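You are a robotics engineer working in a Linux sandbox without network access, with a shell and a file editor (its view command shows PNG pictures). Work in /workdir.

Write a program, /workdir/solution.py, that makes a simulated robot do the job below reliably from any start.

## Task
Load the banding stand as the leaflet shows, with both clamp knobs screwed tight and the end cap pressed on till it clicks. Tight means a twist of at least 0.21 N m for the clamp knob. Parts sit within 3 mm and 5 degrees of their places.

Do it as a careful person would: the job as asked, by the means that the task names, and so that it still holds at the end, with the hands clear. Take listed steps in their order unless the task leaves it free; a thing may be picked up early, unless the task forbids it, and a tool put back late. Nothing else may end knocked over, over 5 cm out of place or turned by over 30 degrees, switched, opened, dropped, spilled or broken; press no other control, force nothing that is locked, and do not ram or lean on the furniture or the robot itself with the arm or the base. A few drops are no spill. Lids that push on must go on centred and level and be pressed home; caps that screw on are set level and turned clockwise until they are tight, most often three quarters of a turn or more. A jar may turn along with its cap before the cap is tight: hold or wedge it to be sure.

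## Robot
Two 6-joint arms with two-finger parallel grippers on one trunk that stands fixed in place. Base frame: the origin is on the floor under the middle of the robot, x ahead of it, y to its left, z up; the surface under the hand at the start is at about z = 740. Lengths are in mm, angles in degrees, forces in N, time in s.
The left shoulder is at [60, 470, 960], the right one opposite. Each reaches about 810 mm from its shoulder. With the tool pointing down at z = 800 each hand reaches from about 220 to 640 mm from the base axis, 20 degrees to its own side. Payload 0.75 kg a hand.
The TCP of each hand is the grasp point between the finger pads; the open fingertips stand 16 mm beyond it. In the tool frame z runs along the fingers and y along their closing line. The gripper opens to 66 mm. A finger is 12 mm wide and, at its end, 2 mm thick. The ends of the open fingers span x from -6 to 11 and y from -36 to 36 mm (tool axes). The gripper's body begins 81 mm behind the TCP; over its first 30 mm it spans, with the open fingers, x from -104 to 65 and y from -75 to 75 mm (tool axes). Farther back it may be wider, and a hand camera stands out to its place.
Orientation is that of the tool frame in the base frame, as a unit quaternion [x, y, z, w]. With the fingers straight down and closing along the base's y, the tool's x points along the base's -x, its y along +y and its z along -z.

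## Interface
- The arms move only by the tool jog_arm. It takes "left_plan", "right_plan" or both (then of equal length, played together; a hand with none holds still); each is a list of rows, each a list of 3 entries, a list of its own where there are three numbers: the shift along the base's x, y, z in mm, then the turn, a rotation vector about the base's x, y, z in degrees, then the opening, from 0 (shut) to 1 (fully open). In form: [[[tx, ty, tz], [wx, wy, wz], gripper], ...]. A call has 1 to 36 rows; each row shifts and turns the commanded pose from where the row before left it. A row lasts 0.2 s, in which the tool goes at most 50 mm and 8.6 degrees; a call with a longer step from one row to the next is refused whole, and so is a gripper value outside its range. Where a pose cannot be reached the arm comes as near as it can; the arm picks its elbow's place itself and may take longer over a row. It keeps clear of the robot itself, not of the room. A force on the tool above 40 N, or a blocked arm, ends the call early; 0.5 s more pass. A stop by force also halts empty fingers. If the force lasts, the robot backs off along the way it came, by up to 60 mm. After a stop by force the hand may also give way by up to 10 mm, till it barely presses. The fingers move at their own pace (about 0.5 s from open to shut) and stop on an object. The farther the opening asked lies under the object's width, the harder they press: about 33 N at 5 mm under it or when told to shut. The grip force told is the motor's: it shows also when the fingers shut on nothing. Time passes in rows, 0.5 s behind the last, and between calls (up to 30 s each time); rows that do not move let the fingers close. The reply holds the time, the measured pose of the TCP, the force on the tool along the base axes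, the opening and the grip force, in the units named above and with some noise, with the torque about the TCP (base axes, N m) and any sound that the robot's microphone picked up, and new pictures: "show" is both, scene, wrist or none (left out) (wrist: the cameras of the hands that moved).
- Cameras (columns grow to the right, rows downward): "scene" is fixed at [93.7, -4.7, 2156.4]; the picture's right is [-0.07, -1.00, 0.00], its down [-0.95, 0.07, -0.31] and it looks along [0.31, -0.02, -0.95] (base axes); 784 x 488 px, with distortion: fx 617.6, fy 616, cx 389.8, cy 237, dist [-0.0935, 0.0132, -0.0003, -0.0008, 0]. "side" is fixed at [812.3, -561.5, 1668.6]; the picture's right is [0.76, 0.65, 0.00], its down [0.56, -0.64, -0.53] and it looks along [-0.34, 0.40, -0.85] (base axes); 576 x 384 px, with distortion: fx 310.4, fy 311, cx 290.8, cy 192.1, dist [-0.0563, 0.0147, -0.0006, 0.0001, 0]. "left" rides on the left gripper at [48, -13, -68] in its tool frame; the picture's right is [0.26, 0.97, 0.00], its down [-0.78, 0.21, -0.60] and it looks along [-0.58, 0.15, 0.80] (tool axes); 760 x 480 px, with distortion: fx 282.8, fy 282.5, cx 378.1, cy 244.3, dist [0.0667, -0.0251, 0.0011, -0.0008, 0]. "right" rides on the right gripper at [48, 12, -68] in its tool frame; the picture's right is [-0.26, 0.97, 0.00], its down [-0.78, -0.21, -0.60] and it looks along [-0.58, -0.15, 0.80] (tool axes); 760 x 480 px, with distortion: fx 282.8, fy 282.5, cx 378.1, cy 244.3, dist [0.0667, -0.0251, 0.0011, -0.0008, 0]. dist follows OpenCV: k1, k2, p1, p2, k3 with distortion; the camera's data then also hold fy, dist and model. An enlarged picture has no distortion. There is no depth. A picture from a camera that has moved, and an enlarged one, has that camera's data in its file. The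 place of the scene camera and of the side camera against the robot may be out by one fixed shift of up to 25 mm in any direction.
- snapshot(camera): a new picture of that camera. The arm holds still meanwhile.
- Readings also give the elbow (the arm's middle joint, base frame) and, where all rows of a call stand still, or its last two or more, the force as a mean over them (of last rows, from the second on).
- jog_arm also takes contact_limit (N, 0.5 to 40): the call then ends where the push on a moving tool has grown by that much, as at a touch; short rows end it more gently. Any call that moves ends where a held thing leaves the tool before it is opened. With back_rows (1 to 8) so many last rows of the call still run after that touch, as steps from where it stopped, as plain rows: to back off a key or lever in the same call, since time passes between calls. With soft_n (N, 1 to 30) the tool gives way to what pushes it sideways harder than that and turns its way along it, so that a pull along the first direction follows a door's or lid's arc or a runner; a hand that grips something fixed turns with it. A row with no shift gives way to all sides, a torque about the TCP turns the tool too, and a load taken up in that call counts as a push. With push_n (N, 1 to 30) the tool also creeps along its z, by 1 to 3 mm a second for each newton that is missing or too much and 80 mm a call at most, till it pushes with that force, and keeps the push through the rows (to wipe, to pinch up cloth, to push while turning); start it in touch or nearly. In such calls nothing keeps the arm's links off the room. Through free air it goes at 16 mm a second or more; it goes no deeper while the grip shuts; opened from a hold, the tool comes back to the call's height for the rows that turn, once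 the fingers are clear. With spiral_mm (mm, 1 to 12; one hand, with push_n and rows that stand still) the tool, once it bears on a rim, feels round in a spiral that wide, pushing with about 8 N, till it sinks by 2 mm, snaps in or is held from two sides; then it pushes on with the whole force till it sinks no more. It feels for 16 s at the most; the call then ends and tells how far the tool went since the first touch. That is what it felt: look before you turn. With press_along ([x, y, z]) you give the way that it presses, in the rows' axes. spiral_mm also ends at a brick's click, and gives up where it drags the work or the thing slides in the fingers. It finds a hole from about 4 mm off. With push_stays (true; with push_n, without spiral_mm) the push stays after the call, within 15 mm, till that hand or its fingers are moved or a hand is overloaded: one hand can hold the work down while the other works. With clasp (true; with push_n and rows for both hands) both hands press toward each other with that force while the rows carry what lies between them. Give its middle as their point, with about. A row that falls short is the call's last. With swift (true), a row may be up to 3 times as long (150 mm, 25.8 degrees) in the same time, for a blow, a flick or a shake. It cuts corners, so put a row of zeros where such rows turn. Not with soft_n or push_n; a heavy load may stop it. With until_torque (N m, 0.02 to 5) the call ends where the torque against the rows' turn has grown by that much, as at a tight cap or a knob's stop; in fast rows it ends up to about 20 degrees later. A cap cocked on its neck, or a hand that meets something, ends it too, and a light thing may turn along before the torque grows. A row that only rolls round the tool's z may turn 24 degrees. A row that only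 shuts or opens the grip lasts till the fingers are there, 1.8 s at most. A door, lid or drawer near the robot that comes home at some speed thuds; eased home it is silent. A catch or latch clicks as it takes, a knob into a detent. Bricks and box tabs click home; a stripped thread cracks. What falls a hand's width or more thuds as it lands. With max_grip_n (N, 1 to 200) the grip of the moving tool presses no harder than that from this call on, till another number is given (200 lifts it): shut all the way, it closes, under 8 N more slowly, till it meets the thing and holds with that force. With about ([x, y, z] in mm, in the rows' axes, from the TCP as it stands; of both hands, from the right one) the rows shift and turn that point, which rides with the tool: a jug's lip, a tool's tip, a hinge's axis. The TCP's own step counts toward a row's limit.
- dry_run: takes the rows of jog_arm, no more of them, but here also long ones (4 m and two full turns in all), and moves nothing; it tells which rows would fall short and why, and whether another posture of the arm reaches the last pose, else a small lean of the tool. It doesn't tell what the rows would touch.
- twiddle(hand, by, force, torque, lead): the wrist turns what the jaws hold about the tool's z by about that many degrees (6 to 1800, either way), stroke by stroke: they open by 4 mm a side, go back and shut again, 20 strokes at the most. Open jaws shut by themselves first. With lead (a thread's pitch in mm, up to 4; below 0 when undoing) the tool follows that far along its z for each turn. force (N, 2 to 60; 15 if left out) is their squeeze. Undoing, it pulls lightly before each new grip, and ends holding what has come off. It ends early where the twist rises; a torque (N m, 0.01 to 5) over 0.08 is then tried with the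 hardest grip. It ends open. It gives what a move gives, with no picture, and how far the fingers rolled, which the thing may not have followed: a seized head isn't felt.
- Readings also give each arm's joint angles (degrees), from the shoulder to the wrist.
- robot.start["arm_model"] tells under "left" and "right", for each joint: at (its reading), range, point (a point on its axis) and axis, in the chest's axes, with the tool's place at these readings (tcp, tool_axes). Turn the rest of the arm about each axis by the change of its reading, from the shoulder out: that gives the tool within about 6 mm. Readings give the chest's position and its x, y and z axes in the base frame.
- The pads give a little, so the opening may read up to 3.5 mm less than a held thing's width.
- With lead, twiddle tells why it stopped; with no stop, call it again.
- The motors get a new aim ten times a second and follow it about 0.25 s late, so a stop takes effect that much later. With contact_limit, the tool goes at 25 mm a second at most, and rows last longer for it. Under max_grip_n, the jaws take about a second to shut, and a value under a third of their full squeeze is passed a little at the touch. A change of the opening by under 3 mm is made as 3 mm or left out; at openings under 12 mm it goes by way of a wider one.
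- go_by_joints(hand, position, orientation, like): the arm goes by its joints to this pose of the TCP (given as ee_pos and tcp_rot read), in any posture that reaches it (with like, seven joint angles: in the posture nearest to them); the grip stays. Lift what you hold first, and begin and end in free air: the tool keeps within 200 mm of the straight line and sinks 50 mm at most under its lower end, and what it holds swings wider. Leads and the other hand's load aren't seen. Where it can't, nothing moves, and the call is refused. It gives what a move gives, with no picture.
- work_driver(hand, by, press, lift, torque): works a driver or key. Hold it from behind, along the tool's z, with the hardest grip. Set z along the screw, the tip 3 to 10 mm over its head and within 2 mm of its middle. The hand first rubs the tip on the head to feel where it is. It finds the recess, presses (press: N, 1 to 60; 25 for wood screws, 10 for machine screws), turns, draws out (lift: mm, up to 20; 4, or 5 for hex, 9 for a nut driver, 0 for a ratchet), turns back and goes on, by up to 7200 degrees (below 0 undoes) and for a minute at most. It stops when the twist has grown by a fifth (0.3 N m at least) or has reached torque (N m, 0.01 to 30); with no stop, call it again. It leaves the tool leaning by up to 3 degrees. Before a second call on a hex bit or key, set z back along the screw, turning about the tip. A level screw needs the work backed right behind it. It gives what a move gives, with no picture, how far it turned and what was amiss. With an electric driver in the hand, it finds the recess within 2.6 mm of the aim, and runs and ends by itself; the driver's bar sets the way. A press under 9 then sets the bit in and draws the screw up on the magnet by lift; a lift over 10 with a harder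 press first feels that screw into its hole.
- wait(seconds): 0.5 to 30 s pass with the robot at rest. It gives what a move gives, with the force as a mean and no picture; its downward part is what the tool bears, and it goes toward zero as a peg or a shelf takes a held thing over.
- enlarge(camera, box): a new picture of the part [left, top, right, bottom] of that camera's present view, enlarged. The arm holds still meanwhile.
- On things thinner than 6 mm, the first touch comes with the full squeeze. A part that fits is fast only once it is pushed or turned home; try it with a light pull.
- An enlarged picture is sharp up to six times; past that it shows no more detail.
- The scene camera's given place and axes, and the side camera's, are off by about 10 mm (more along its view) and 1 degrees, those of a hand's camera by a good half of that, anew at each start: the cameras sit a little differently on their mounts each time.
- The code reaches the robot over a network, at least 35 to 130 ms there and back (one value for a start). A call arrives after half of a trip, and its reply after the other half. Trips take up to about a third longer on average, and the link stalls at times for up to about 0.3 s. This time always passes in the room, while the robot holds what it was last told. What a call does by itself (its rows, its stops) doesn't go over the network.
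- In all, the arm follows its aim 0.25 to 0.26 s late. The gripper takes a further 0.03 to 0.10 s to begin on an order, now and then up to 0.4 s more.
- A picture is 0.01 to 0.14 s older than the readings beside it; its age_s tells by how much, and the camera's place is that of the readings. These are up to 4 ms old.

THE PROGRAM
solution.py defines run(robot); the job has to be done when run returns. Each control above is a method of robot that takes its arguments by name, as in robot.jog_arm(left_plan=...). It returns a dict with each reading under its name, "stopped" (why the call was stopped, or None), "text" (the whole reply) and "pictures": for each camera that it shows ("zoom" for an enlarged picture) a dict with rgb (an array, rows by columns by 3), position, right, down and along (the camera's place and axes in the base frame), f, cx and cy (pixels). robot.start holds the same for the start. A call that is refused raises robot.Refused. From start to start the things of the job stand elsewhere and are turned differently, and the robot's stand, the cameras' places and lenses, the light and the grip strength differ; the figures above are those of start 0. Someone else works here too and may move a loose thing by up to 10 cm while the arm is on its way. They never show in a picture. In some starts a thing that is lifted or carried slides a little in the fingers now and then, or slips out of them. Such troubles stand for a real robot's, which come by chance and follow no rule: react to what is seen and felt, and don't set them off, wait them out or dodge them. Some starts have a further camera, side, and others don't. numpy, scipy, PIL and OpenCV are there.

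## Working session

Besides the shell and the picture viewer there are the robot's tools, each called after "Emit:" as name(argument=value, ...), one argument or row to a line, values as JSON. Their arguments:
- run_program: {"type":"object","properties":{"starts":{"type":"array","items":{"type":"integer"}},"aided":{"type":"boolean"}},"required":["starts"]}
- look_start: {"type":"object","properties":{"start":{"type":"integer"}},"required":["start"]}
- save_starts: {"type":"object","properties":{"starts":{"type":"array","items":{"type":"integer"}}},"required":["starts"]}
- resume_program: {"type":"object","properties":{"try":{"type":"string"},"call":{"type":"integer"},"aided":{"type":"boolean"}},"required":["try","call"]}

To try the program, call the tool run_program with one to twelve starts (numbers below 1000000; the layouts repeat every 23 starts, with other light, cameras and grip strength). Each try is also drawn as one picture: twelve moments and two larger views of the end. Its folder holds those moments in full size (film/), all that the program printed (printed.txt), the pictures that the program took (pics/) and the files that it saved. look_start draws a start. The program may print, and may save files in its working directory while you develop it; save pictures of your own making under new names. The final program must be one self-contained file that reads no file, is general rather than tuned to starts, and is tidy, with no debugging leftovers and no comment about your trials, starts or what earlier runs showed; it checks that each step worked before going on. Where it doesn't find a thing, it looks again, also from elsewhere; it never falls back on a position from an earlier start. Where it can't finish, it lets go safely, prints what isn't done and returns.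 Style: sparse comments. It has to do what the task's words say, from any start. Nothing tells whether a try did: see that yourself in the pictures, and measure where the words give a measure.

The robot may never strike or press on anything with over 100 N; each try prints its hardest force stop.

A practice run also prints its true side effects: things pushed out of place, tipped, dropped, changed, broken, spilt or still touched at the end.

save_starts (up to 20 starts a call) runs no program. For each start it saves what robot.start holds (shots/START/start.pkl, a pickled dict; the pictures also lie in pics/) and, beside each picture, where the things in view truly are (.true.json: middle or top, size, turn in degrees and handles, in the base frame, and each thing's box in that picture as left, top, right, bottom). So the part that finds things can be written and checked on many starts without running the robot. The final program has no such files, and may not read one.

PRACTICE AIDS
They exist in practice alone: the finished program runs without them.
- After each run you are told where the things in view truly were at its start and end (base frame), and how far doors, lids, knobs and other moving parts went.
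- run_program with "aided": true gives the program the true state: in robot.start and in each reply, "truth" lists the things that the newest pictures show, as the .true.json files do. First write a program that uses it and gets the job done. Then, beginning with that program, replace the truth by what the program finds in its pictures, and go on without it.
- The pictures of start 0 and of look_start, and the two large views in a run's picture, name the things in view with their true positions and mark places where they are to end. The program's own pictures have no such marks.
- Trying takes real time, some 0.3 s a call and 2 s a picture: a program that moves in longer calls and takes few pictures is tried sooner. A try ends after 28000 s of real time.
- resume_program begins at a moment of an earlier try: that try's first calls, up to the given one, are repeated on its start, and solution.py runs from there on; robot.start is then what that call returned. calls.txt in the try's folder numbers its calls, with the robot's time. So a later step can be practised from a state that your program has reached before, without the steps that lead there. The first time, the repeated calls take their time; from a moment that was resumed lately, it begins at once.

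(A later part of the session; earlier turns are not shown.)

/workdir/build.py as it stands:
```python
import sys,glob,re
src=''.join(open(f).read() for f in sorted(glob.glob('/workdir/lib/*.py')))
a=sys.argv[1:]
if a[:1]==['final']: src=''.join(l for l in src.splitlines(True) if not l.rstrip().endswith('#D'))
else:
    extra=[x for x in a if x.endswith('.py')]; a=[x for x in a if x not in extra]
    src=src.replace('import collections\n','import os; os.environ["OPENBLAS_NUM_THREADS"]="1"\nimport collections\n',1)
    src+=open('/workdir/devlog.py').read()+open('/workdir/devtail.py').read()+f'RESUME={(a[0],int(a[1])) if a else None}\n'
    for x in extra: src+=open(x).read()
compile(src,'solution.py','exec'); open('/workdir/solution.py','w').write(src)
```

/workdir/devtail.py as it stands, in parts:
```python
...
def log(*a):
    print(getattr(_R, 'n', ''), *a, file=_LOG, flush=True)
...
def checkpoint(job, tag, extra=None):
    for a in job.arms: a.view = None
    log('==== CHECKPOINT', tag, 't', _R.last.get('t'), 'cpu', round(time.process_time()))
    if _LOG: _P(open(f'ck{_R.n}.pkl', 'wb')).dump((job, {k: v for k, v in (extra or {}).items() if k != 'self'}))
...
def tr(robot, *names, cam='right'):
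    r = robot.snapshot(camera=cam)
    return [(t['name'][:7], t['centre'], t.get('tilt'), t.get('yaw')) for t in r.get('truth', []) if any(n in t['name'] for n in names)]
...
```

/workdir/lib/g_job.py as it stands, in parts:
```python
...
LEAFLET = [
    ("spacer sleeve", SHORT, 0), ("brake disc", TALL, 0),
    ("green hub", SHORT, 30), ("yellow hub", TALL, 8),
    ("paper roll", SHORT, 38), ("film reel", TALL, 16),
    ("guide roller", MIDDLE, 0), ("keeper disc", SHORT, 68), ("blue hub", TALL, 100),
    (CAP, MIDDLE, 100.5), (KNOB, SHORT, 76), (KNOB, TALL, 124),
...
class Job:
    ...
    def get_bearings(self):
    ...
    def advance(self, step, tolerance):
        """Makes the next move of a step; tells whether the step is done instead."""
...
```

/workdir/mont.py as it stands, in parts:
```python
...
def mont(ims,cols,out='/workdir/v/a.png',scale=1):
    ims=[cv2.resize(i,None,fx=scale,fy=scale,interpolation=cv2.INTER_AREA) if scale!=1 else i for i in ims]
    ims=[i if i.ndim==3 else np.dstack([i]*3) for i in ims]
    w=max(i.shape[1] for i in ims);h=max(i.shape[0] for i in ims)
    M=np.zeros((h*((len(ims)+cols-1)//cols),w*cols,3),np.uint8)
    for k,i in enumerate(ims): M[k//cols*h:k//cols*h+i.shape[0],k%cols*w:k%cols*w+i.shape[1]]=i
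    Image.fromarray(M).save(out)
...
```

View /workdir/runs/044_start5014/film.png

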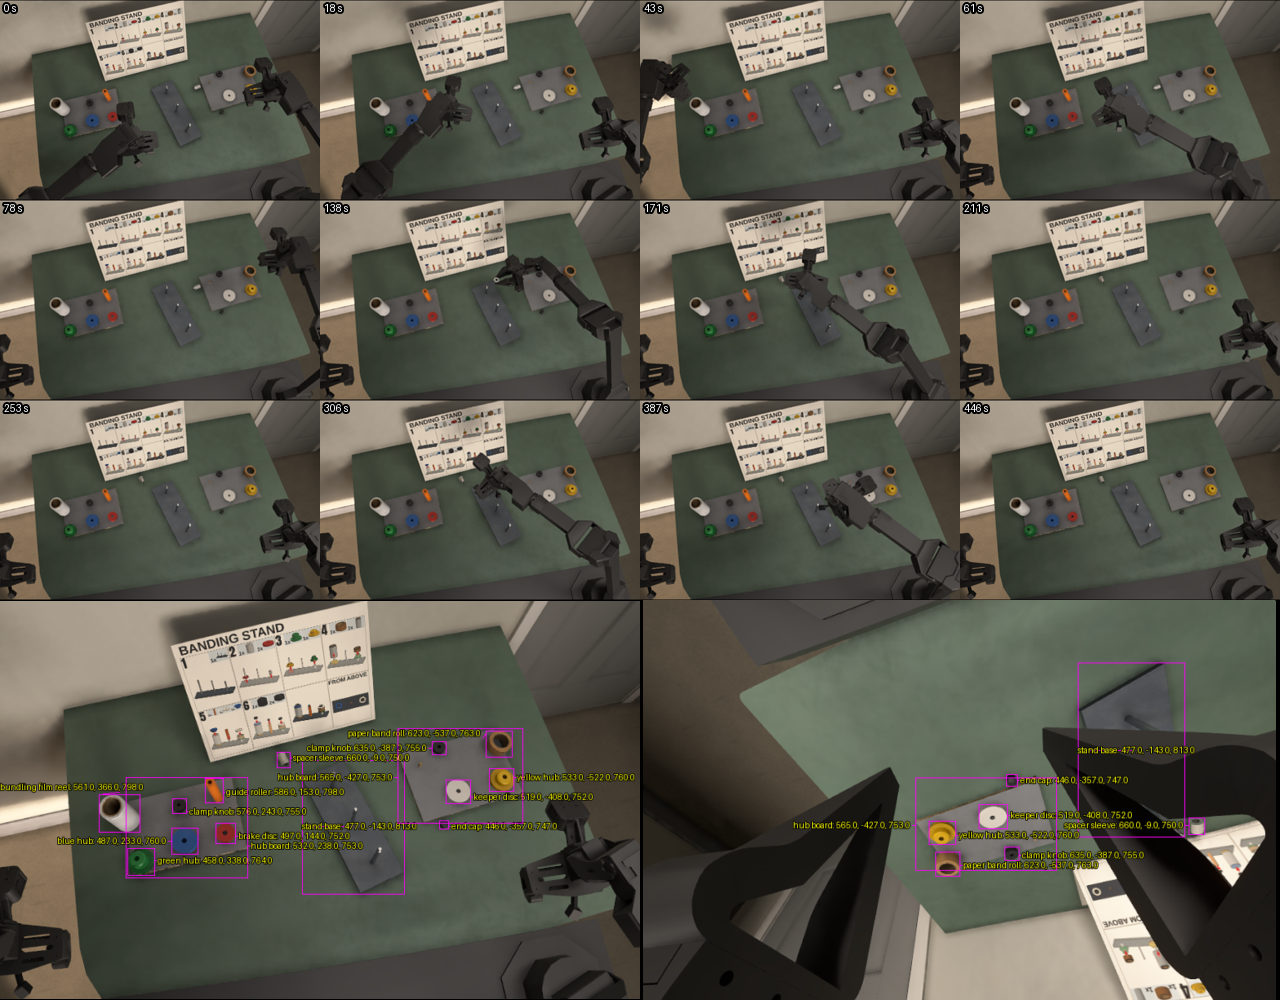

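```bash
cd /workdir && cat lib/f_plan.py && awk '{printf "%s:%s:%s  ", $1,$2,substr($4,1,3)} NR%10==0{print ""}' runs/044_start5014/calls.txt | sed -n 6,13p; ls runs/044_start5014/pics | grep png | sed -n 26,60p | tr '\n' ' '; cat mont.py
```

```text
# ---------------------------------------------------------------- planning

# width between the pads, height of the lowest fingertip corner over the part's underside, length in touch
Grip = collections.namedtuple("Grip", "width low length")
GRIPS = {
    "brake disc": Grip(44, 1.3, 6), "keeper disc": Grip(58, 1.3, 6),
    "yellow hub": Grip(36.6, 10.5, 10), "green hub": Grip(36.6, 12, 17), "blue hub": Grip(58, 10, 14),
    "film reel": Grip(56, 70, 25), "paper roll": Grip(56, 7, 22),
    "guide roller": Grip(22, 74, 25), "spacer sleeve": Grip(22, 7, 22),
    "clamp knob": Grip(31.4, 3.5, 11), "end cap": Grip(18, 2.5, 9),
}
FLANGE_GRIP = Grip(58, 1.3, 6)
# tilts from which an overturned hub drops onto its underside
RIGHTING = {"yellow hub": (40, 55, 67), "green hub": (30, 45, 58), "blue hub": (50, 70, 84)}
HAND_BOXES = np.array([[[-36, -75, -97], [32, 75, -81]], [[-42, -45, -200], [42, 45, -97]],
                       [[36, -28, -100], [66, 28, -62]], [[-104, -23, -135], [-30, 23, -99]]], float)
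CARRIAGE = box((-24, 24), (0, 32), (-85, -62))
JAW_PLANES = [planes_of(piece) for piece in (FINGER, KNUCKLE, CARRIAGE)]
HAND_CORNERS = np.vstack([box(*limits.T) for limits in HAND_BOXES])
LEANS = 0, 10, 18, 25, 31, 37, 43
ODD_LEANS = 49, 55, 70, 90, 110, 129, 137, -37, -43, -49, -55, -80, -122, -131, -137
KNOB, CAP = "clamp knob", "end cap"
KNOB_OPENING, ARC_STEP = 48.0, 5
Hold = collections.namedtuple("Hold", "cost tool width opening")
Transfer = collections.namedtuple("Transfer", "cost arm part start goal source target")


def grip_for(name, lean):
    return FLANGE_GRIP if name in ("yellow hub", "green hub") and lean in ODD_LEANS else GRIPS[name]


def grasp_pose(name, lean):
    """The tool in the part's frame, leaning so far from the part's axis."""
    grip, (_, low, high) = grip_for(name, lean), max(SHAPES[name].walls)
    pad = np.array([3.15 + 5.15 * math.sin(2 * lean * DEG), 0, 16 - grip.length / 6 - 4 * (60 < abs(lean) < 120)])
    tool = turn(y=180 - lean) @ shift(*-pad)
    tips = apply(tool, FINGER[:2])[:, 2]
    if abs(lean) <= 60:
        return shift(z=grip.low - tips.min()) @ tool
    return shift(z=(low + high) / 2 if abs(lean) < 120 else high - 1.5 - tips.max()) @ tool


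def distance_to_segment(points, a, b):
    along = np.clip((points - a) @ (b - a) / ((b - a) @ (b - a)), 0, 1)
    return np.linalg.norm(points - a - along[:, None] * (b - a), axis=1)


class Obstacles:
    """Tells how much room an arm has to spare."""

    def __init__(self, scene, without=None, allowance=0.0):
        self.scene, self.allowance = scene, allowance
        resting = [body for body in scene.bodies(without) if not body.held]
        self.points = np.vstack([apply(body.pose, body.shape.skin(5.0)) for body in resting])
        self.leaflet = max([scene.stand.middle[0] + 170] + [p.middle[0] + 45 for p in scene.parts if not p.held])

    @staticmethod
    def hand_room(local, width):
        jaw = np.stack([local[:, 0], np.abs(local[:, 1]) - width / 2, local[:, 2]], 1)
        jaw = jaw[(np.abs(jaw - [0, 15, -35]) < [55, 45, 80]).all(1)]
        rooms = [(jaw @ planes[:, :3].T + planes[:, 3]).max(1).min(initial=30) - need
                 for planes, need in zip(JAW_PLANES, (1.5, 3, 4))]
        local = local[local[:, 2] < -30]
        outside = np.maximum(HAND_BOXES[:, :1] - local, local - HAND_BOXES[:, 1:]).clip(0)
        return min(*rooms, math.sqrt((outside ** 2).sum(-1).min(initial=1200)) - 5)

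    def room(self, arm, q, width, held=None):
        elbow, wrist, tool = arm.base() @ arm_frames(arm.side, q)
        points = self.points[np.abs(self.points[:, :2] - (tool[:2, 3] + wrist[:2, 3]) / 2).max(1) < 260]
        rooms = [self.hand_room(apply(inverse(tool), points), width),
                 distance_to_segment(points[::3], wrist[:3, 3], elbow[:3, 3]).min(initial=99) - 58]
        corners = apply(tool, HAND_CORNERS)
        tips = apply(tool, np.vstack([(np.vstack([FINGER, KNUCKLE]) + [0, width / 2, 0]) * [1, s, 1] for s in (-1, 1)]))
        ahead, up = corners[:, 0], corners[:, 2] - TABLE
        rooms += [(corners[:, 2] - self.scene.ground(corners)).min() - 5,
                  20 * ((tips[:, 2] - self.scene.ground(tips)).min() - 0.2),
                  (self.leaflet + 0.15 * up - ahead)[up < 290].min(initial=99),
                  ahead[up < 200].min(initial=999) - 200]
        if held:
            local, shape = apply(inverse(tool @ held.pose), points), held.shape
            rooms.append(np.maximum(np.hypot(local[:, 0], local[:, 1]) - shape.radius,
                                    np.abs(local[:, 2] - shape.height / 2) - shape.height / 2).min(initial=99) - 2)
            rim = apply(tool @ held.pose, np.vstack([ring(r, z, 20)[:, :3] for r, z in shape.profile]))
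            rooms.append((rim[:, 2] - self.scene.ground(rim)).min() - 2)
        return min(rooms) + self.allowance

    def route(self, arm, goal):
        """A joint path to the goal, over the things in between."""
        start, width, options = arm.q, max(arm.width, arm.opening), []
        first, last = (self.room(arm, q, width, arm.held) for q in (start, goal))
        for height in TABLE + np.array([0, 70, 110, 150, 190, 230, 270, 320]):
            stops = [start, arm.raised(start, height), arm.raised(goal, height), goal]
            path = [q for a, b in zip(stops, stops[1:]) if np.abs(a - b).max() > 0.01 for q in swing(a, b)] or [goal]
            fine = np.array([(a + b) / 2 if half else b for a, b in zip([start] + path, path) for half in (1, 0)])
            spare = math.inf
            for i, q in enumerate(fine):
                need = min(16, first - 2 + 3 * i, last - 2 + 3 * (len(fine) - 1 - i))
                spare = min(spare, self.room(arm, q, width, arm.held) - need)
                if spare < -12:
                    break
            if spare >= 0:
                return path
            options.append((spare, path))
        spare, path = max(options, key=lambda option: option[0])
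        if spare < -12:
            raise Trouble("no free way for the arm")
        return path


def posture_cost(q):
    return (max(0, 55 - q[2]) / 14) ** 2 + (max(0, 28 - q[4]) / 10) ** 2 + (q[3] / 80) ** 2 + (q[5] / 140) ** 4


def approach_poses(tool, part):
    """Where the hand stops on its way to a grasp: for a first look, and just clear of the part."""
    axis = part.pose[:3, 2] * np.sign(part.pose[2, 2])
    axis = axis if axis[2] > 0.6 else unit(UP - tool[2, 1] * tool[:3, 1])
    top = max((apply(part.pose, ring(r, z, 20)[:, :3]) @ axis).max() for r, z in part.shape.profile)
    near = shift(*axis * (top - (apply(tool, FINGER[:2]) @ axis).min() + 3)) @ tool @ shift(z=-8)
    return [shift(z=10) @ near @ shift(z=-55), near]


def best_hold(arm, obstacles, tools, passage, width):
    """The tool pose whose passage suits the arm best and leaves the most room."""
    rated, best = [], None
    openings = sorted({min(width + spare, FULL_OPENING) for spare in (14, 7)}, reverse=True) if width else [0]
    for tool in tools:
        if tool[2, 2] > -0.45 or not within_limits(arm.solve(tool)):
            continue
        path = [arm.solve(pose) for pose in passage(tool)]
        if all(within_limits(q) for q in path) and np.abs(np.diff(path, axis=0)).max() < 45:
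            lean = angle_between(tool[:3, 2], -UP)
            cost = max(map(posture_cost, path)) + ((lean - 15) / 28) ** 2 + max(0, lean - 56) / 2
            cost += 3 * sum(norm((tool - failed)[:3, 3]) < 20 and abs(tool[:3, 1] @ failed[:3, 1]) > 0.88
                            for failed in obstacles.scene.failed_grasps)
            rated.append((cost + (tool[2, 1] / 0.2) ** 2 + 2 * max(0, tool[2, 0]), tool, path))
    for cost, tool, path in sorted(rated, key=lambda item: item[0]):
        for rank, opening in enumerate(openings):
            if best and cost + 0.7 * rank >= best.cost:
                break
            room = math.inf
            for q in path[::-1]:
                room = min(room, obstacles.room(arm, q, opening))
                if room < 0:
                    break
            else:
                total = cost + 0.7 * rank + 3 * math.exp(-room / 3)
                if not best or total < best.cost:
                    best = Hold(total, tool, width, opening)
    return best


def subdivided(poses, pace):
    out = poses[:1]
    for a, b in zip(poses, poses[1:]):
        count = max(1, math.ceil(norm(b[:3, 3] - a[:3, 3]) / pace))
        out += [shift(*(b - a)[:3, 3] * (i + 1) / count) @ a for i in range(count)]
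    return out


class Place:
    """Where a part rests or is to rest; on a post, entry is the height it must come down from."""

    def __init__(self, name, pose, entry=None):
        self.part, self.entry = Body(SHAPES[name], pose, FLAT, name), entry

    def passage(self, tool):
        if self.entry is None:
            return subdivided(approach_poses(tool, self.part) + [tool], 30)
        above = shift(z=self.entry + 16) @ tool
        return subdivided([shift(z=8) @ above @ shift(z=-18), above, tool], 30)

    def hold_with(self, arm, obstacles, grasp, width):
        pose, shape = self.part.pose, self.part.shape
        grasps = [grasp] + [shape.flip @ grasp] * shape.reversible
        tools = [pose @ turn(z=yaw) @ grasp for grasp in grasps for yaw in range(0, 360, 10)]
        if abs(self.part.tilt - 90) < 80:
            tips = np.array([apply(tool, box(FINGER[:2, 0], (-width / 2 - 7, width / 2 + 7), [16])) for tool in tools])
            lifts = (obstacles.scene.ground(tips) + 1.2 - tips[..., 2]).max(1).clip(0, 2.5)
            tools = [shift(z=lift) @ tool for lift, tool in zip(lifts, tools)]
        return best_hold(arm, obstacles, tools, self.passage, width)


def turning_arc(arm, obstacles, point, lean):
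    """The longest clockwise run of tool poses, by whole facets, round a knob whose underside is at the point."""
    grasp, run, best, last = grasp_pose(KNOB, lean), [], [], None
    tools = [shift(*point) @ turn(z=-yaw) @ grasp for yaw in range(0, 360, ARC_STEP)]
    postures = [arm.solve(tool) for tool in tools]
    free = [fit_to_turn(arm, obstacles, q) for q in postures]
    for tool, q, fit in 2 * list(zip(tools, postures, free)):
        if not fit or run and np.abs(q - last).max() > 2.4 * ARC_STEP:
            run = []
        if fit:
            run, last = run + [tool], q
        best = max(best, run, key=len)
    spare = (len(best) - 1) % (30 // ARC_STEP)
    return best[spare // 2:len(best) - (spare + 1) // 2]


def fit_to_turn(arm, obstacles, q):
    return within_limits(q) and q[2] > 36 and q[4] > 18 and obstacles.room(arm, q, KNOB_OPENING) > 1


def plan_transfer(scene, arms, part, start, seat, pinched=False):
    """The first pick-and-place of the cheapest way to the seat, by way of the table where need be."""
    obstacles, shape, upright = Obstacles(scene, part, 1.4 * pinched), part.shape, part.tilt < 50
    leans = [lean for lean in LEANS + ODD_LEANS * (pinched or not upright) if Obstacles.hand_room(
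        apply(inverse(grasp_pose(part.name, lean)), shape.skin(4.0)), grip_for(part.name, lean).width + 7) > -0.5]

    @functools.cache
    def hold(place, arm, lean):
        return place.hold_with(arm, obstacles, grasp_pose(part.name, lean), grip_for(part.name, lean).width)

    @functools.cache
    def transfer(a, b):
        options = []
        for arm, lean in itertools.product(arms, leans):
            ends = [a, b] if b is not seat else [b, a]
            if all(hold(end, arm, lean) for end in ends):
                source, target = hold(a, arm, lean), hold(b, arm, lean)
                options.append(Transfer(source.cost + target.cost + 2, arm, part, a, b, source, target))
        return min(options, key=lambda option: option.cost, default=None)

    def cheapest(chains):
        rated = [(sum(transfer(*leg).cost for leg in zip(chain, chain[1:])), transfer(*chain[:2]))
                 for chain in chains if all(transfer(*leg) for leg in zip(chain, chain[1:]))]
        return min(rated, key=lambda item: item[0], default=(math.inf, None))

    def spots_near(*wishes):
        spots = scene.free_spots(part)
        return spots[sorted({np.linalg.norm(spots[:, :2] - wish, axis=1).argmin() for wish in wishes if len(spots)})]

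    def tilted(tilt, rise=0):
        return [Place(part.name, shape.resting(turn(z=yaw) @ turn(y=tilt), spot + rise * UP))
                for spot in spots_near((380, 230 * side)) for yaw in range(0, 180 if shape.reversible else 360, 30)]

    chains, side = [[start, seat]], np.sign(part.middle[1])
    if cheapest(chains)[0] > 7:
        spots = spots_near((340, 0), (300, 70), (300, -70), (370, 300 * side))
        stands = [Place(part.name, shift(*spot)) for spot in spots]
        chains += [[start, stand, seat] for stand in stands]
        if cheapest(chains)[0] > 16:
            can_lie = not upright and shape.height > 0.9 * shape.radius
            lying = tilted(118 if part.name == "green hub" else 90) if can_lie else []
            chains += [[start, stop, stand, seat] for stop in stands + lying for stand in stands if stop is not stand]
            chains += [[start, stop, seat] for stop in lying]
            for tilt in RIGHTING.get(part.name, ()):
                if not upright and cheapest(chains)[1] is None:
                    chains += [[start, *stop, brink] for brink in tilted(tilt, 6) for stop in [(), *zip(lying)]]
            if pinched and cheapest(chains)[1] is None and shape.height < 1.2 * shape.radius:
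                chains += [[start, brink] for brink in tilted(22, 3) if any(transfer(stand, seat) for stand in stands)]
    cost, first = cheapest(chains)  #D
    if first: log("plan", part.name, first.arm.side, round(cost, 1), "direct" if first.goal is seat else first.goal.part.middle, "tilt", round(part.tilt), *[(round(float(h.cost), 1), round(angle_between(h.tool[:3, 2], -UP)), first.arm.solve(h.tool).round().astype(int).tolist()) for h in (first.source, first.target)])  #D
    first = cheapest(chains)[1]
    return first if first or pinched else plan_transfer(scene, arms, part, start, seat, True)


def plan_clearing(scene, arms, part, start, seat):
    """A pick-and-place that takes a loose neighbour out of a part's way."""
    near = [other for other in scene.parts if other is not part and norm((other.middle - part.middle)[:2]) < 200]
    near.sort(key=lambda other: norm(other.middle - part.middle) - other.shape.height)
    for gone in [[other] for other in near] + [near] * (len(near) > 1):
        cleared = copy.copy(scene)
        cleared.parts = [other for other in scene.parts if other not in gone]
        for other in gone if plan_transfer(cleared, arms, part, start, seat) else ():
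            wish = [330, math.copysign(300, other.middle[1]), TABLE]
            spots = [spot for spot in scene.free_spots(other) if norm(spot - part.middle) > 210]
            for spot in sorted(spots, key=lambda spot: norm(spot - wish))[:12:4]:
                move = plan_transfer(scene, arms, other, Place(other.name, other.pose), Place(other.name, shift(*spot)))
                if move:
                    return move
    return None


51:77.7:sna  52:81.5:jog  53:81.6:sna  54:85.4:jog  55:85.5:sna  56:87.7:jog  57:87.7:sna  58:124.1:jog  59:124.2:sna  60:126.0:jog  
61:126.0:sna  62:127.8:jog  63:128.7:jog  64:130.3:jog  65:130.3:sna  66:138.5:jog  67:138.5:sna  68:138.7:enl  69:140.9:jog  70:142.7:jog  
71:143.8:jog  72:146.4:jog  73:149.0:jog  74:149.9:jog  75:150.7:jog  76:151.8:jog  77:154.4:jog  78:155.6:jog  79:158.1:jog  80:159.3:jog  
81:161.9:jog  82:162.6:jog  83:163.6:jog  84:165.9:jog  85:166.0:sna  86:171.3:jog  87:171.3:sna  88:173.9:jog  89:174.0:sna  90:176.7:jog  
91:176.7:sna  92:181.7:jog  93:181.8:sna  94:184.6:jog  95:184.6:sna  96:187.4:jog  97:187.5:sna  98:190.9:jog  99:190.9:sna  100:195.3:jog  
101:197.7:jog  102:197.8:sna  103:200.5:jog  104:200.6:sna  105:205.0:jog  106:210.8:jog  107:212.8:jog  108:212.8:sna  109:215.8:jog  110:215.8:sna  
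111:219.0:jog  112:219.1:sna  113:222.1:jog  114:222.1:sna  115:224.3:jog  116:224.4:sna  117:227.6:jog  118:227.6:sna  119:230.0:jog  120:230.1:sna  
121:233.4:jog  122:233.5:sna  123:236.5:jog  124:236.5:sna  125:238.7:jog  126:238.8:sna  127:242.6:jog  128:242.6:sna  129:246.4:jog  130:246.4:sna  
056_right.png 059_right.png 061_right.png 064_right.png 066_right.png 069_right.png 071_right.png 074_right.png 076_right.png 080_right.png 083_right.png 084_zoom.png 104_right.png 107_right.png 109_right.png 111_right.png 114_right.png 116_right.png 118_right.png 120_right.png 124_right.png 126_right.png 131_left.png 133_left.png 135_left.png 138_left.png 140_left.png 142_left.png 144_left.png 146_left.png 149_left.png 151_left.png 153_left.png 155_left.png 157_left.png import sys,glob,numpy as np,cv2
from PIL import Image
from devlog import load
def mont(ims,cols,out='/workdir/v/a.png',scale=1):
    ims=[cv2.resize(i,None,fx=scale,fy=scale,interpolation=cv2.INTER_AREA) if scale!=1 else i for i in ims]
    ims=[i if i.ndim==3 else np.dstack([i]*3) for i in ims]
    w=max(i.shape[1] for i in ims);h=max(i.shape[0] for i in ims)
    M=np.zeros((h*((len(ims)+cols-1)//cols),w*cols,3),np.uint8)
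    for k,i in enumerate(ims): M[k//cols*h:k//cols*h+i.shape[0],k%cols*w:k%cols*w+i.shape[1]]=i
    Image.fromarray(M).save(out)
if __name__=='__main__':
    d,a,b,sl,cols,sc=sys.argv[1:7]; ims=[]
    for f in sorted(glob.glob(d+'/log/*')):
        n=int(f[-8:-4])
        if int(a)<=n<=int(b):
            for c,p in load(f)[2]['pictures'].items():
                im=np.ascontiguousarray(p['rgb'] if c in('scene','side') else p['rgb'][::-1,::-1]); cv2.putText(im,f'{n}{c[0]}',(5,470),0,1.3,(255,0,255),3); ims.append(im)
    print(len(ims)); mont(eval('ims['+sl+']'),int(cols),scale=float(sc))
```

```bash
cd /workdir && python - <<'E'
from mont import *
d='runs/044_start5014/pics/'
mont([np.array(Image.open(d+f).convert('RGB'))[::-1,::-1].copy() for f in ['076_right.png','080_right.png','083_right.png','084_zoom.png','104_right.png','109_right.png']],2,scale=.9)
E
cat > x/first_only.py <<'E'
def experiment(job, robot):
    job.get_bearings()
    for i in range(2):
        checkpoint(job, 'sleeve')
        try:
            if job.advance(LEAFLET[0], 2.5): break
        except Trouble as t:
            log('TROUBLE', t); break
    log(tr(robot,'sleeve'))
E
python build.py x/first_only.py
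```

```text
(no output)
```

View /workdir/v/a.png

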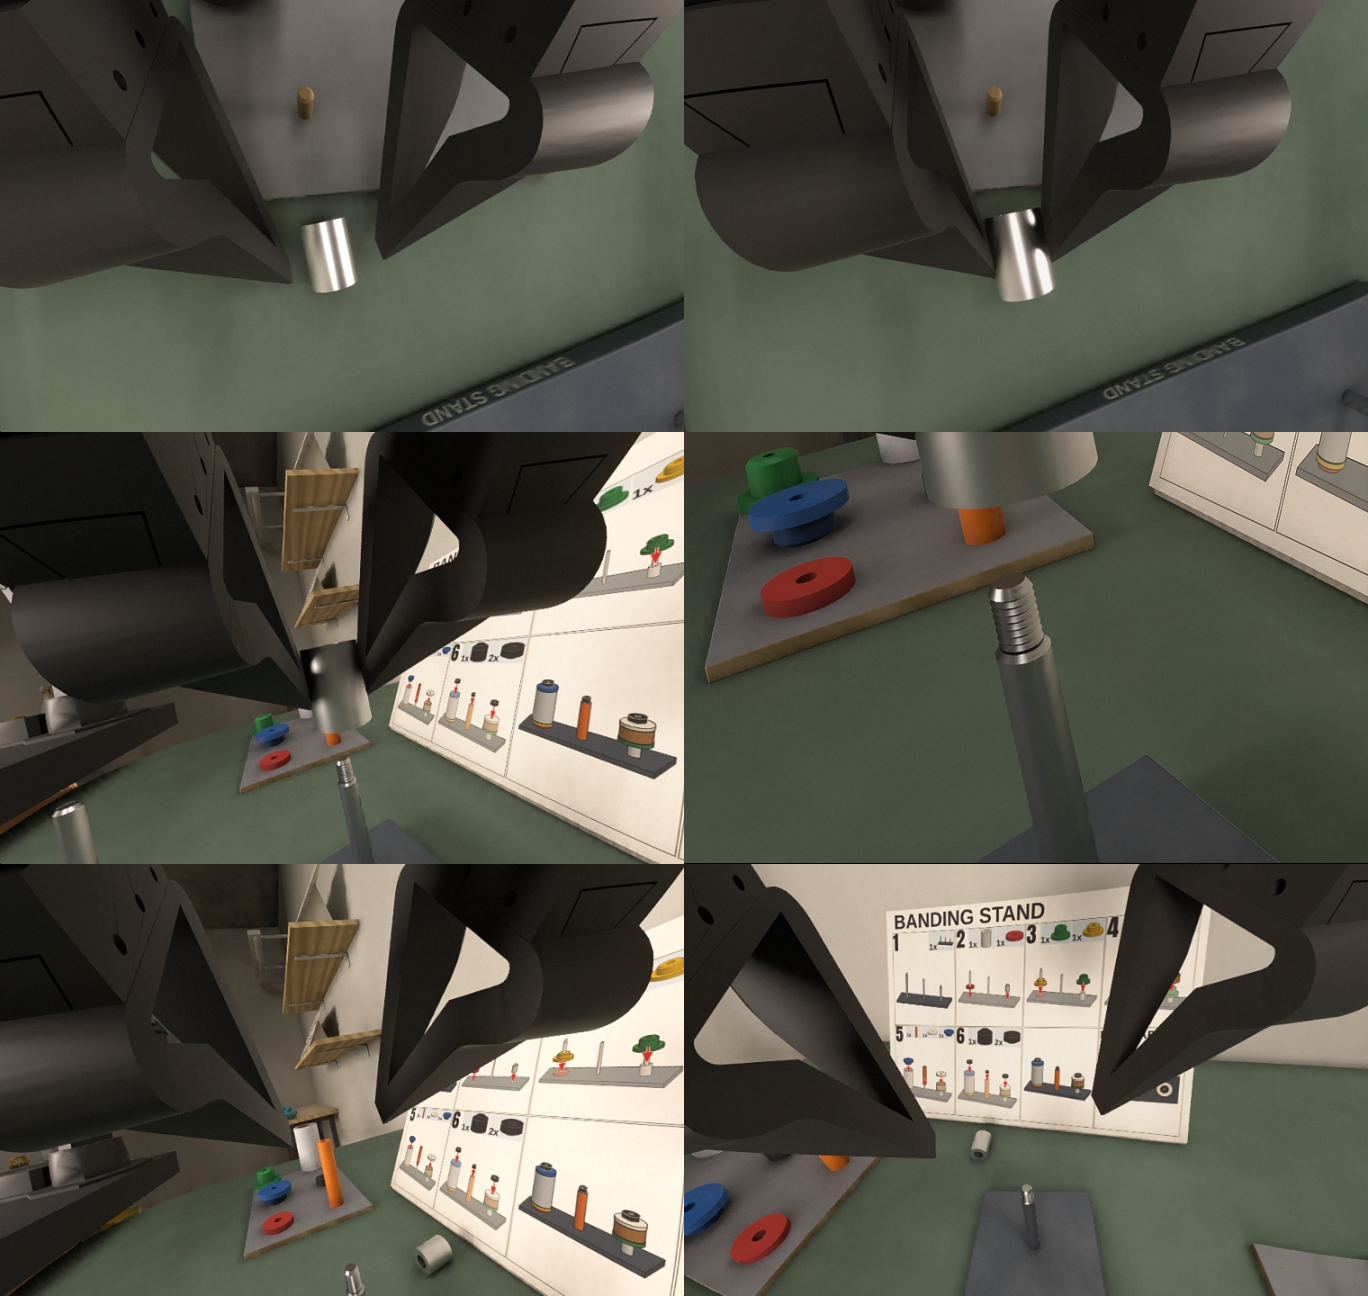

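Emit:
run_program(
  starts=[5014,5022],
  aided=true,
)

```text
start 5014: the program ran to its end; ended at 209 s after 117 calls; force stops 0; side effects: none; picture: runs/045_start5014/film.png
truly, at the start (base frame, mm): stand base middle [477.0, -143.0, 813.0], turned 17.0 degrees; brake disc middle [497.0, 144.0, 752.0], turned -84.0 degrees; yellow hub middle [533.0, -522.0, 760.0], turned -82.0 degrees; bundling film reel middle [561.0, 366.0, 798.0], turned -160.0 degrees; blue hub middle [487.0, 233.0, 760.0], turned -84.0 degrees; guide roller middle [586.0, 153.0, 798.0], turned -84.0 degrees; spacer sleeve middle [584.0, -265.0, 750.0], turned -166.0 degrees; green hub middle [458.0, 338.0, 764.0], turned 151.0 degrees; paper band roll middle [623.0, -537.0, 763.0], turned -103.0 degrees; keeper disc middle [519.0, -408.0, 752.0], turned 29.0 degrees; clamp knob middle [576.0, 243.0, 755.0], turned 96.0 degrees; clamp knob middle [635.0, -387.0, 755.0], turned 9.0 degrees; end cap middle [446.0, -357.0, 747.0], turned -162.0 degrees; hub board middle [565.0, -427.0, 753.0], turned -82.0 degrees; hub board middle [532.0, 238.0, 753.0], turned -84.0 degrees
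truly, at the end (base frame, mm): stand base middle [477.0, -143.0, 813.0], turned 17.0 degrees; brake disc middle [497.0, 144.0, 752.0], turned -84.0 degrees; yellow hub middle [533.0, -522.0, 760.0], turned -82.0 degrees; bundling film reel middle [561.0, 366.0, 798.0], turned -160.0 degrees; blue hub middle [487.0, 233.0, 760.0], turned -84.0 degrees; guide roller middle [586.0, 153.0, 798.0], turned -84.0 degrees; spacer sleeve middle [573.0, -113.0, 769.0], turned 25.0 degrees; green hub middle [458.0, 338.0, 764.0], turned 151.0 degrees; paper band roll middle [623.0, -537.0, 763.0], turned -103.0 degrees; keeper disc middle [519.0, -408.0, 752.0], turned 29.0 degrees; clamp knob middle [576.0, 243.0, 755.0], turned 96.0 degrees; clamp knob middle [635.0, -387.0, 755.0], turned 9.0 degrees; end cap middle [446.0, -357.0, 747.0], turned -162.0 degrees; leaflet middle [806.0, -29.0, 873.0], turned -82.0 degrees; hub board middle [565.0, -427.0, 753.0], turned -82.0 degrees; hub board middle [532.0, 238.0, 753.0], turned -84.0 degrees

start 5022: the program ran to its end; ended at 188 s after 102 calls; force stops 0; side effects: none; picture: runs/045_start5022/film.png
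truly, at the start (base frame, mm): stand base middle [482.0, -95.0, 813.0], turned 9.0 degrees; brake disc middle [485.0, 180.0, 752.0], turned -91.0 degrees; yellow hub middle [477.0, -491.0, 760.0], turned -177.0 degrees; bundling film reel middle [577.0, 359.0, 798.0], turned -91.0 degrees; blue hub middle [486.0, 270.0, 760.0], turned -91.0 degrees; guide roller middle [575.0, 179.0, 798.0], turned -91.0 degrees; spacer sleeve middle [634.0, -409.0, 750.0], turned 89.0 degrees; green hub middle [462.0, 409.0, 762.0], turned -146.0 degrees; paper band roll middle [562.0, -514.0, 763.0], turned -22.0 degrees; keeper disc middle [429.0, -355.0, 752.0], turned -36.0 degrees; clamp knob middle [640.0, 399.0, 747.0], turned 101.0 degrees; clamp knob middle [548.0, -356.0, 755.0], turned -22.0 degrees; end cap middle [639.0, -367.0, 747.0], turned -56.0 degrees; hub board middle [520.0, -385.0, 753.0], turned -91.0 degrees; hub board middle [531.0, 270.0, 753.0], turned -91.0 degrees
truly, at the end (base frame, mm): stand base middle [482.0, -95.0, 813.0], turned 9.0 degrees; brake disc middle [485.0, 180.0, 752.0], turned -91.0 degrees; yellow hub middle [477.0, -491.0, 760.0], turned -177.0 degrees; bundling film reel middle [577.0, 359.0, 798.0], turned -91.0 degrees; blue hub middle [486.0, 270.0, 760.0], turned -91.0 degrees; guide roller middle [575.0, 179.0, 798.0], turned -91.0 degrees; spacer sleeve middle [581.0, -79.0, 769.0], turned 12.0 degrees; green hub middle [462.0, 409.0, 762.0], turned -146.0 degrees; paper band roll middle [562.0, -514.0, 763.0], turned -22.0 degrees; keeper disc middle [429.0, -355.0, 752.0], turned -36.0 degrees; clamp knob middle [640.0, 399.0, 747.0], turned 101.0 degrees; clamp knob middle [548.0, -356.0, 755.0], turned -22.0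 degrees; end cap middle [639.0, -367.0, 747.0], turned -56.0 degrees; leaflet middle [803.0, -83.0, 873.0], turned -85.0 degrees; hub board middle [520.0, -385.0, 753.0], turned -91.0 degrees; hub board middle [531.0, 270.0, 753.0], turned -91.0 degrees
```

```bash
cd /workdir && cp old/final_042.py solution.py; cut -c1-200 runs/045_start5014/out.txt | tail -90; echo; cut -c1-200 runs/045_start5022/out.txt | tail -62
```

```text
57 survey []
57 ==== CHECKPOINT sleeve t None cpu 32
57 plan spacer sleeve right 7.8 direct tilt 88 (2.7, 37, [9, 64, 50, 38, 74, 70]) (3.1, 55, [21, 62, 58, 66, 57, -107])
59 confirm spacer sleeve 0.48 [-0.  -0.8  0.2] 0.3 [100, 94]
61 confirm spacer sleeve 0.78 [-0.3  0.  -0.2] 1.5 [100, 97]
62 close_in [1.3 0.7 1.9] [-4.8  0.1  1.5]
63 width 19.4 22
65 confirm spacer sleeve 0.87 [ 0.3 -0.2 -0.7] 1.2 [100, 96]
65 viewpoint [  0.3 -25.    0. ] 1.42
67 confirm spacer sleeve 0.87 [1.9 0.1 2.8] 1.9 [88, 100]
67 confirm  0.53 [-0.2  3.   0.1] 0.0 [90, 100]
68 confirm tip 0.68 [-0.2  0.2  0.2] 0.0 [100, 95]
69 home 0 [-1.9 -0.6  0.2]
70 home 1 [ 0.1  0.7 -0.2]
71 lower 0.0 [1.3 0.9 5.4] [-4.4 -2.1  5.1] 19.4
71 entry [1.4 2.  1.5]
72 entry [2.1 0.2 1.4]
73 entered [2.4 0.4 1.5] [6.6 2.5 0.8]
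74 pull 4.33468158774167 [ 1.6 -0.8 -2.5]
76 lower 0.0 [ 3.   1.2 13.8] [ 1.4 -1.9 13.7] 19.4
78 lower 0.0 [ 2.2 -0.  13.5] [ 0.2 -2.  12.1] 19.4
80 lower 0.0 [ 1.2 -2.1  2.6] [-3.3 -3.4  2.9] 19.4
81 lower 0.0 [ 1.8 -0.5 18.1] [-11.   -8.4  14.8] 19.8
83 lower 0.0 [ 0.9 -1.4  5.6] [-9.  -7.9  8. ] 19.4
84 lower 0.0 [ 0.2 -2.2  0.7] [-2.4 -3.1  4.2] 19.4
85 lower 0.0 [ 0.3 -2.1  0.4] [-8.7 -5.7  3.6] 19.4
86 lower 0.0 [ 0.6 -2.   2.2] [-8.1 -5.9  4.3] 19.4
90 confirm  0.47 [ 0.9  0.7 -0.1] 0.0 [99, 100]
90 confirm spacer sleeve 0.9 [-0.4 -0.2 -1.4] 0.6 [61, 100, 93, 100]
90 ==== CHECKPOINT sleeve t None cpu 37
90 seated [-0.9 -2.7  0.6] 0.4
90 plan spacer sleeve right 4.4 direct tilt 0 (1.2, 18, [34, 60, 48, 6, 55, -19]) (1.2, 18, [34, 60, 47, 6, 55, -19])
92 confirm spacer sleeve 0.98 [ 0.3 -0.4  0.2] 0.0 [100, 96]
94 confirm spacer sleeve 0.96 [-0.2  0.1  0.4] 0.1 [100, 96]
95 close_in [-0.1 -1.9  1. ] [0.5 0.7 2.3]
96 width 19.4 22
98 confirm spacer sleeve 0.95 [-0.4 -0.1 -0.5] 0.5 [100, 96]
98 viewpoint [0. 0. 0.] 1.58
100 confirm spacer sleeve 1.02 [ 0.1  0.  -0.1] 0.0 [100, 95]
100 confirm  0.73 [-0.6 -2.7 -0.1] 0.0 [66, 100]
101 confirm tip 0.68 [0.1 0.2 0. ] 0.0 [100, 96]
102 home 0 [-0.3 -1.4 -0. ]
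103 home 1 [ 0.9 -1.2  2.5]
104 home 2 [-0.9  0.5 -0.2]
105 lower 0.0 [-0.6 -0.4  0.9] [0.1 0.1 1.7] 19.4
105 entry [-1.5  0.1 -3.1]
105 entry [-1.5  0.1 -3.1]
105 entered [-1.5  0.1 -3.1] [0.1 0.1 1.7]
106 lower 0.0 [ 0.5  0.4 10.3] [-6.9 -4.9 12.3] 19.4
108 lower 0.0 [-0.4 -0.5  1.8] [-5.3 -4.   0.2] 19.4
109 lower 0.0 [-1. -1. -0.] [0.5 1.  1.1] 19.4
110 lower 0.0 [-0.6 -0.6 -0.3] [ 0.3 -0.3  1.2] 19.4
111 lower 0.0 [-0.7 -1.  -0.3] [ 0.  -0.3  1. ] 19.4
112 lower 0.0 [-0.8 -0.9  2.5] [-5.1 -4.4  6. ] 19.4
116 confirm  0.75 [ 0.5  0.  -0.1] 0.0 [100, 96]
116 confirm spacer sleeve 0.93 [ 0.2  0.2 -0.1] 0.5 [100, 96, 95, 95]
117 [('spacer ', [573.0, -113.0, 769.0], 180, 25.0)]
117 END t None cpu 39

57 survey []
57 ==== CHECKPOINT sleeve t None cpu 36
57 plan spacer sleeve right 11.0 direct tilt 88 (5.9, 38, [11, 42, 96, -69, 15, -109]) (3.1, 55, [23, 63, 55, 66, 56, -105])
59 confirm spacer sleeve 0.59 [ 0.8 -0.9  0.2] 0.6 [100, 99]
61 confirm spacer sleeve 0.84 [-0.2 -0.6  0.3] 1.7 [100, 96]
62 close_in [1.1 0.2 0.4] [-4.2 -1.   2.7]
63 width 20.2 22
65 confirm spacer sleeve 0.67 [-0.3  0.   0.5] 0.3 [100, 96]
65 viewpoint [0. 0. 0.] 1.47
67 confirm spacer sleeve 0.81 [ 0.1 -0.  -0.4] 1.4 [100, 96]
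67 confirm  0.51 [-0.8  2.5  0.2] 0.0 [42, 100]
68 confirm tip 0.66 [-0.1  0.1  0.2] 0.0 [100, 96]
69 home 0 [ 0.8 -0.1  1.1]
70 lower 0.0 [1.9 1.1 5.5] [ 0.1 -1.1  3. ] 20.2
70 entry [2.9 1.2 1.7]
71 entry [1.5 1.4 1.5]
72 entered [2.2 2.3 1.5] [6.7 1.9 1. ]
73 pull 0.5930744574934579 [ 5.2  1.4 -1.9]
74 pull 1.7363696416641687 [ 3.8  1.3 -2.9]
75 pull 1.1177110084316837 [ 0.8  0.6 -2.5]
75 viewpoint [0. 0. 0.] 1.48
77 confirm spacer sleeve 0.9 [-0.4 -0.   0.4] 0.2 [100, 95]
77 confirm  0.49 [-0.5 -0.4 -0. ] 0.0 [100, 98]
78 confirm tip 0.67 [0.6 0.4 0.4] 0.0 [100, 95]
79 home 0 [ 0.6 -0.5  0.7]
80 lower 0.0 [-1.3 -0.7 -1.8] [-4.5 -3.6  1.5] 19.5
80 entry [-0.9 -1.2 -5.8]
80 entry [-0.9 -1.2 -5.8]
80 entered [-0.9 -1.2 -5.8] [-4.5 -3.6  1.5]
81 lower 0.0 [ 1.4 -0.6 14.9] [-16.4 -12.1  15. ] 19.5
83 lower 0.0 [ 1.4 -0.2 13.1] [-17.1 -12.9  13.5] 19.5
85 lower 0.0 [ 0.9 -1.3  4.4] [-6.1 -5.1  4.9] 19.5
86 lower 0.0 [ 0.4 -1.9  0.2] [-7.7 -5.4  2.7] 19.5
87 lower 0.0 [ 0.3 -1.8  0.4] [-7.3 -4.7  2.6] 19.5
88 lower 0.0 [ 0.4 -1.6  1.4] [-12.8  -9.3   5.7] 19.5
92 confirm  0.53 [1.2 3.  0.2] 0.0 [78, 100]
92 confirm spacer sleeve 0.71 [-0.2 -0.2 -0.3] 0.5 [100, 95, 86, 98]
92 ==== CHECKPOINT sleeve t None cpu 41
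92 seated [-0.4 -4.2  0.7] 0.3
92 plan spacer sleeve right 4.0 direct tilt 0 (1.0, 37, [28, 59, 55, 39, 48, -74]) (1.0, 37, [29, 59, 55, 39, 48, -74])
94 confirm spacer sleeve 0.8 [-0.3 -0.5 -0.1] 0.1 [100, 96]
96 confirm spacer sleeve 0.8 [ 0.1  0.3 -0.1] 0.0 [100, 96]
97 close_in [-0.5  0.8  0.9] [-5.3 -3.2  1.2]
98 width 19.4 22
99 STOP stopped in row 2 (right hand): the force on the tool changed by as much as was asked; the commanded 
101 TROUBLE the spacer sleeve does not come off its post
102 [('spacer ', [581.0, -79.0, 769.0], 180, 12.0)]
102 END t None cpu 41
```

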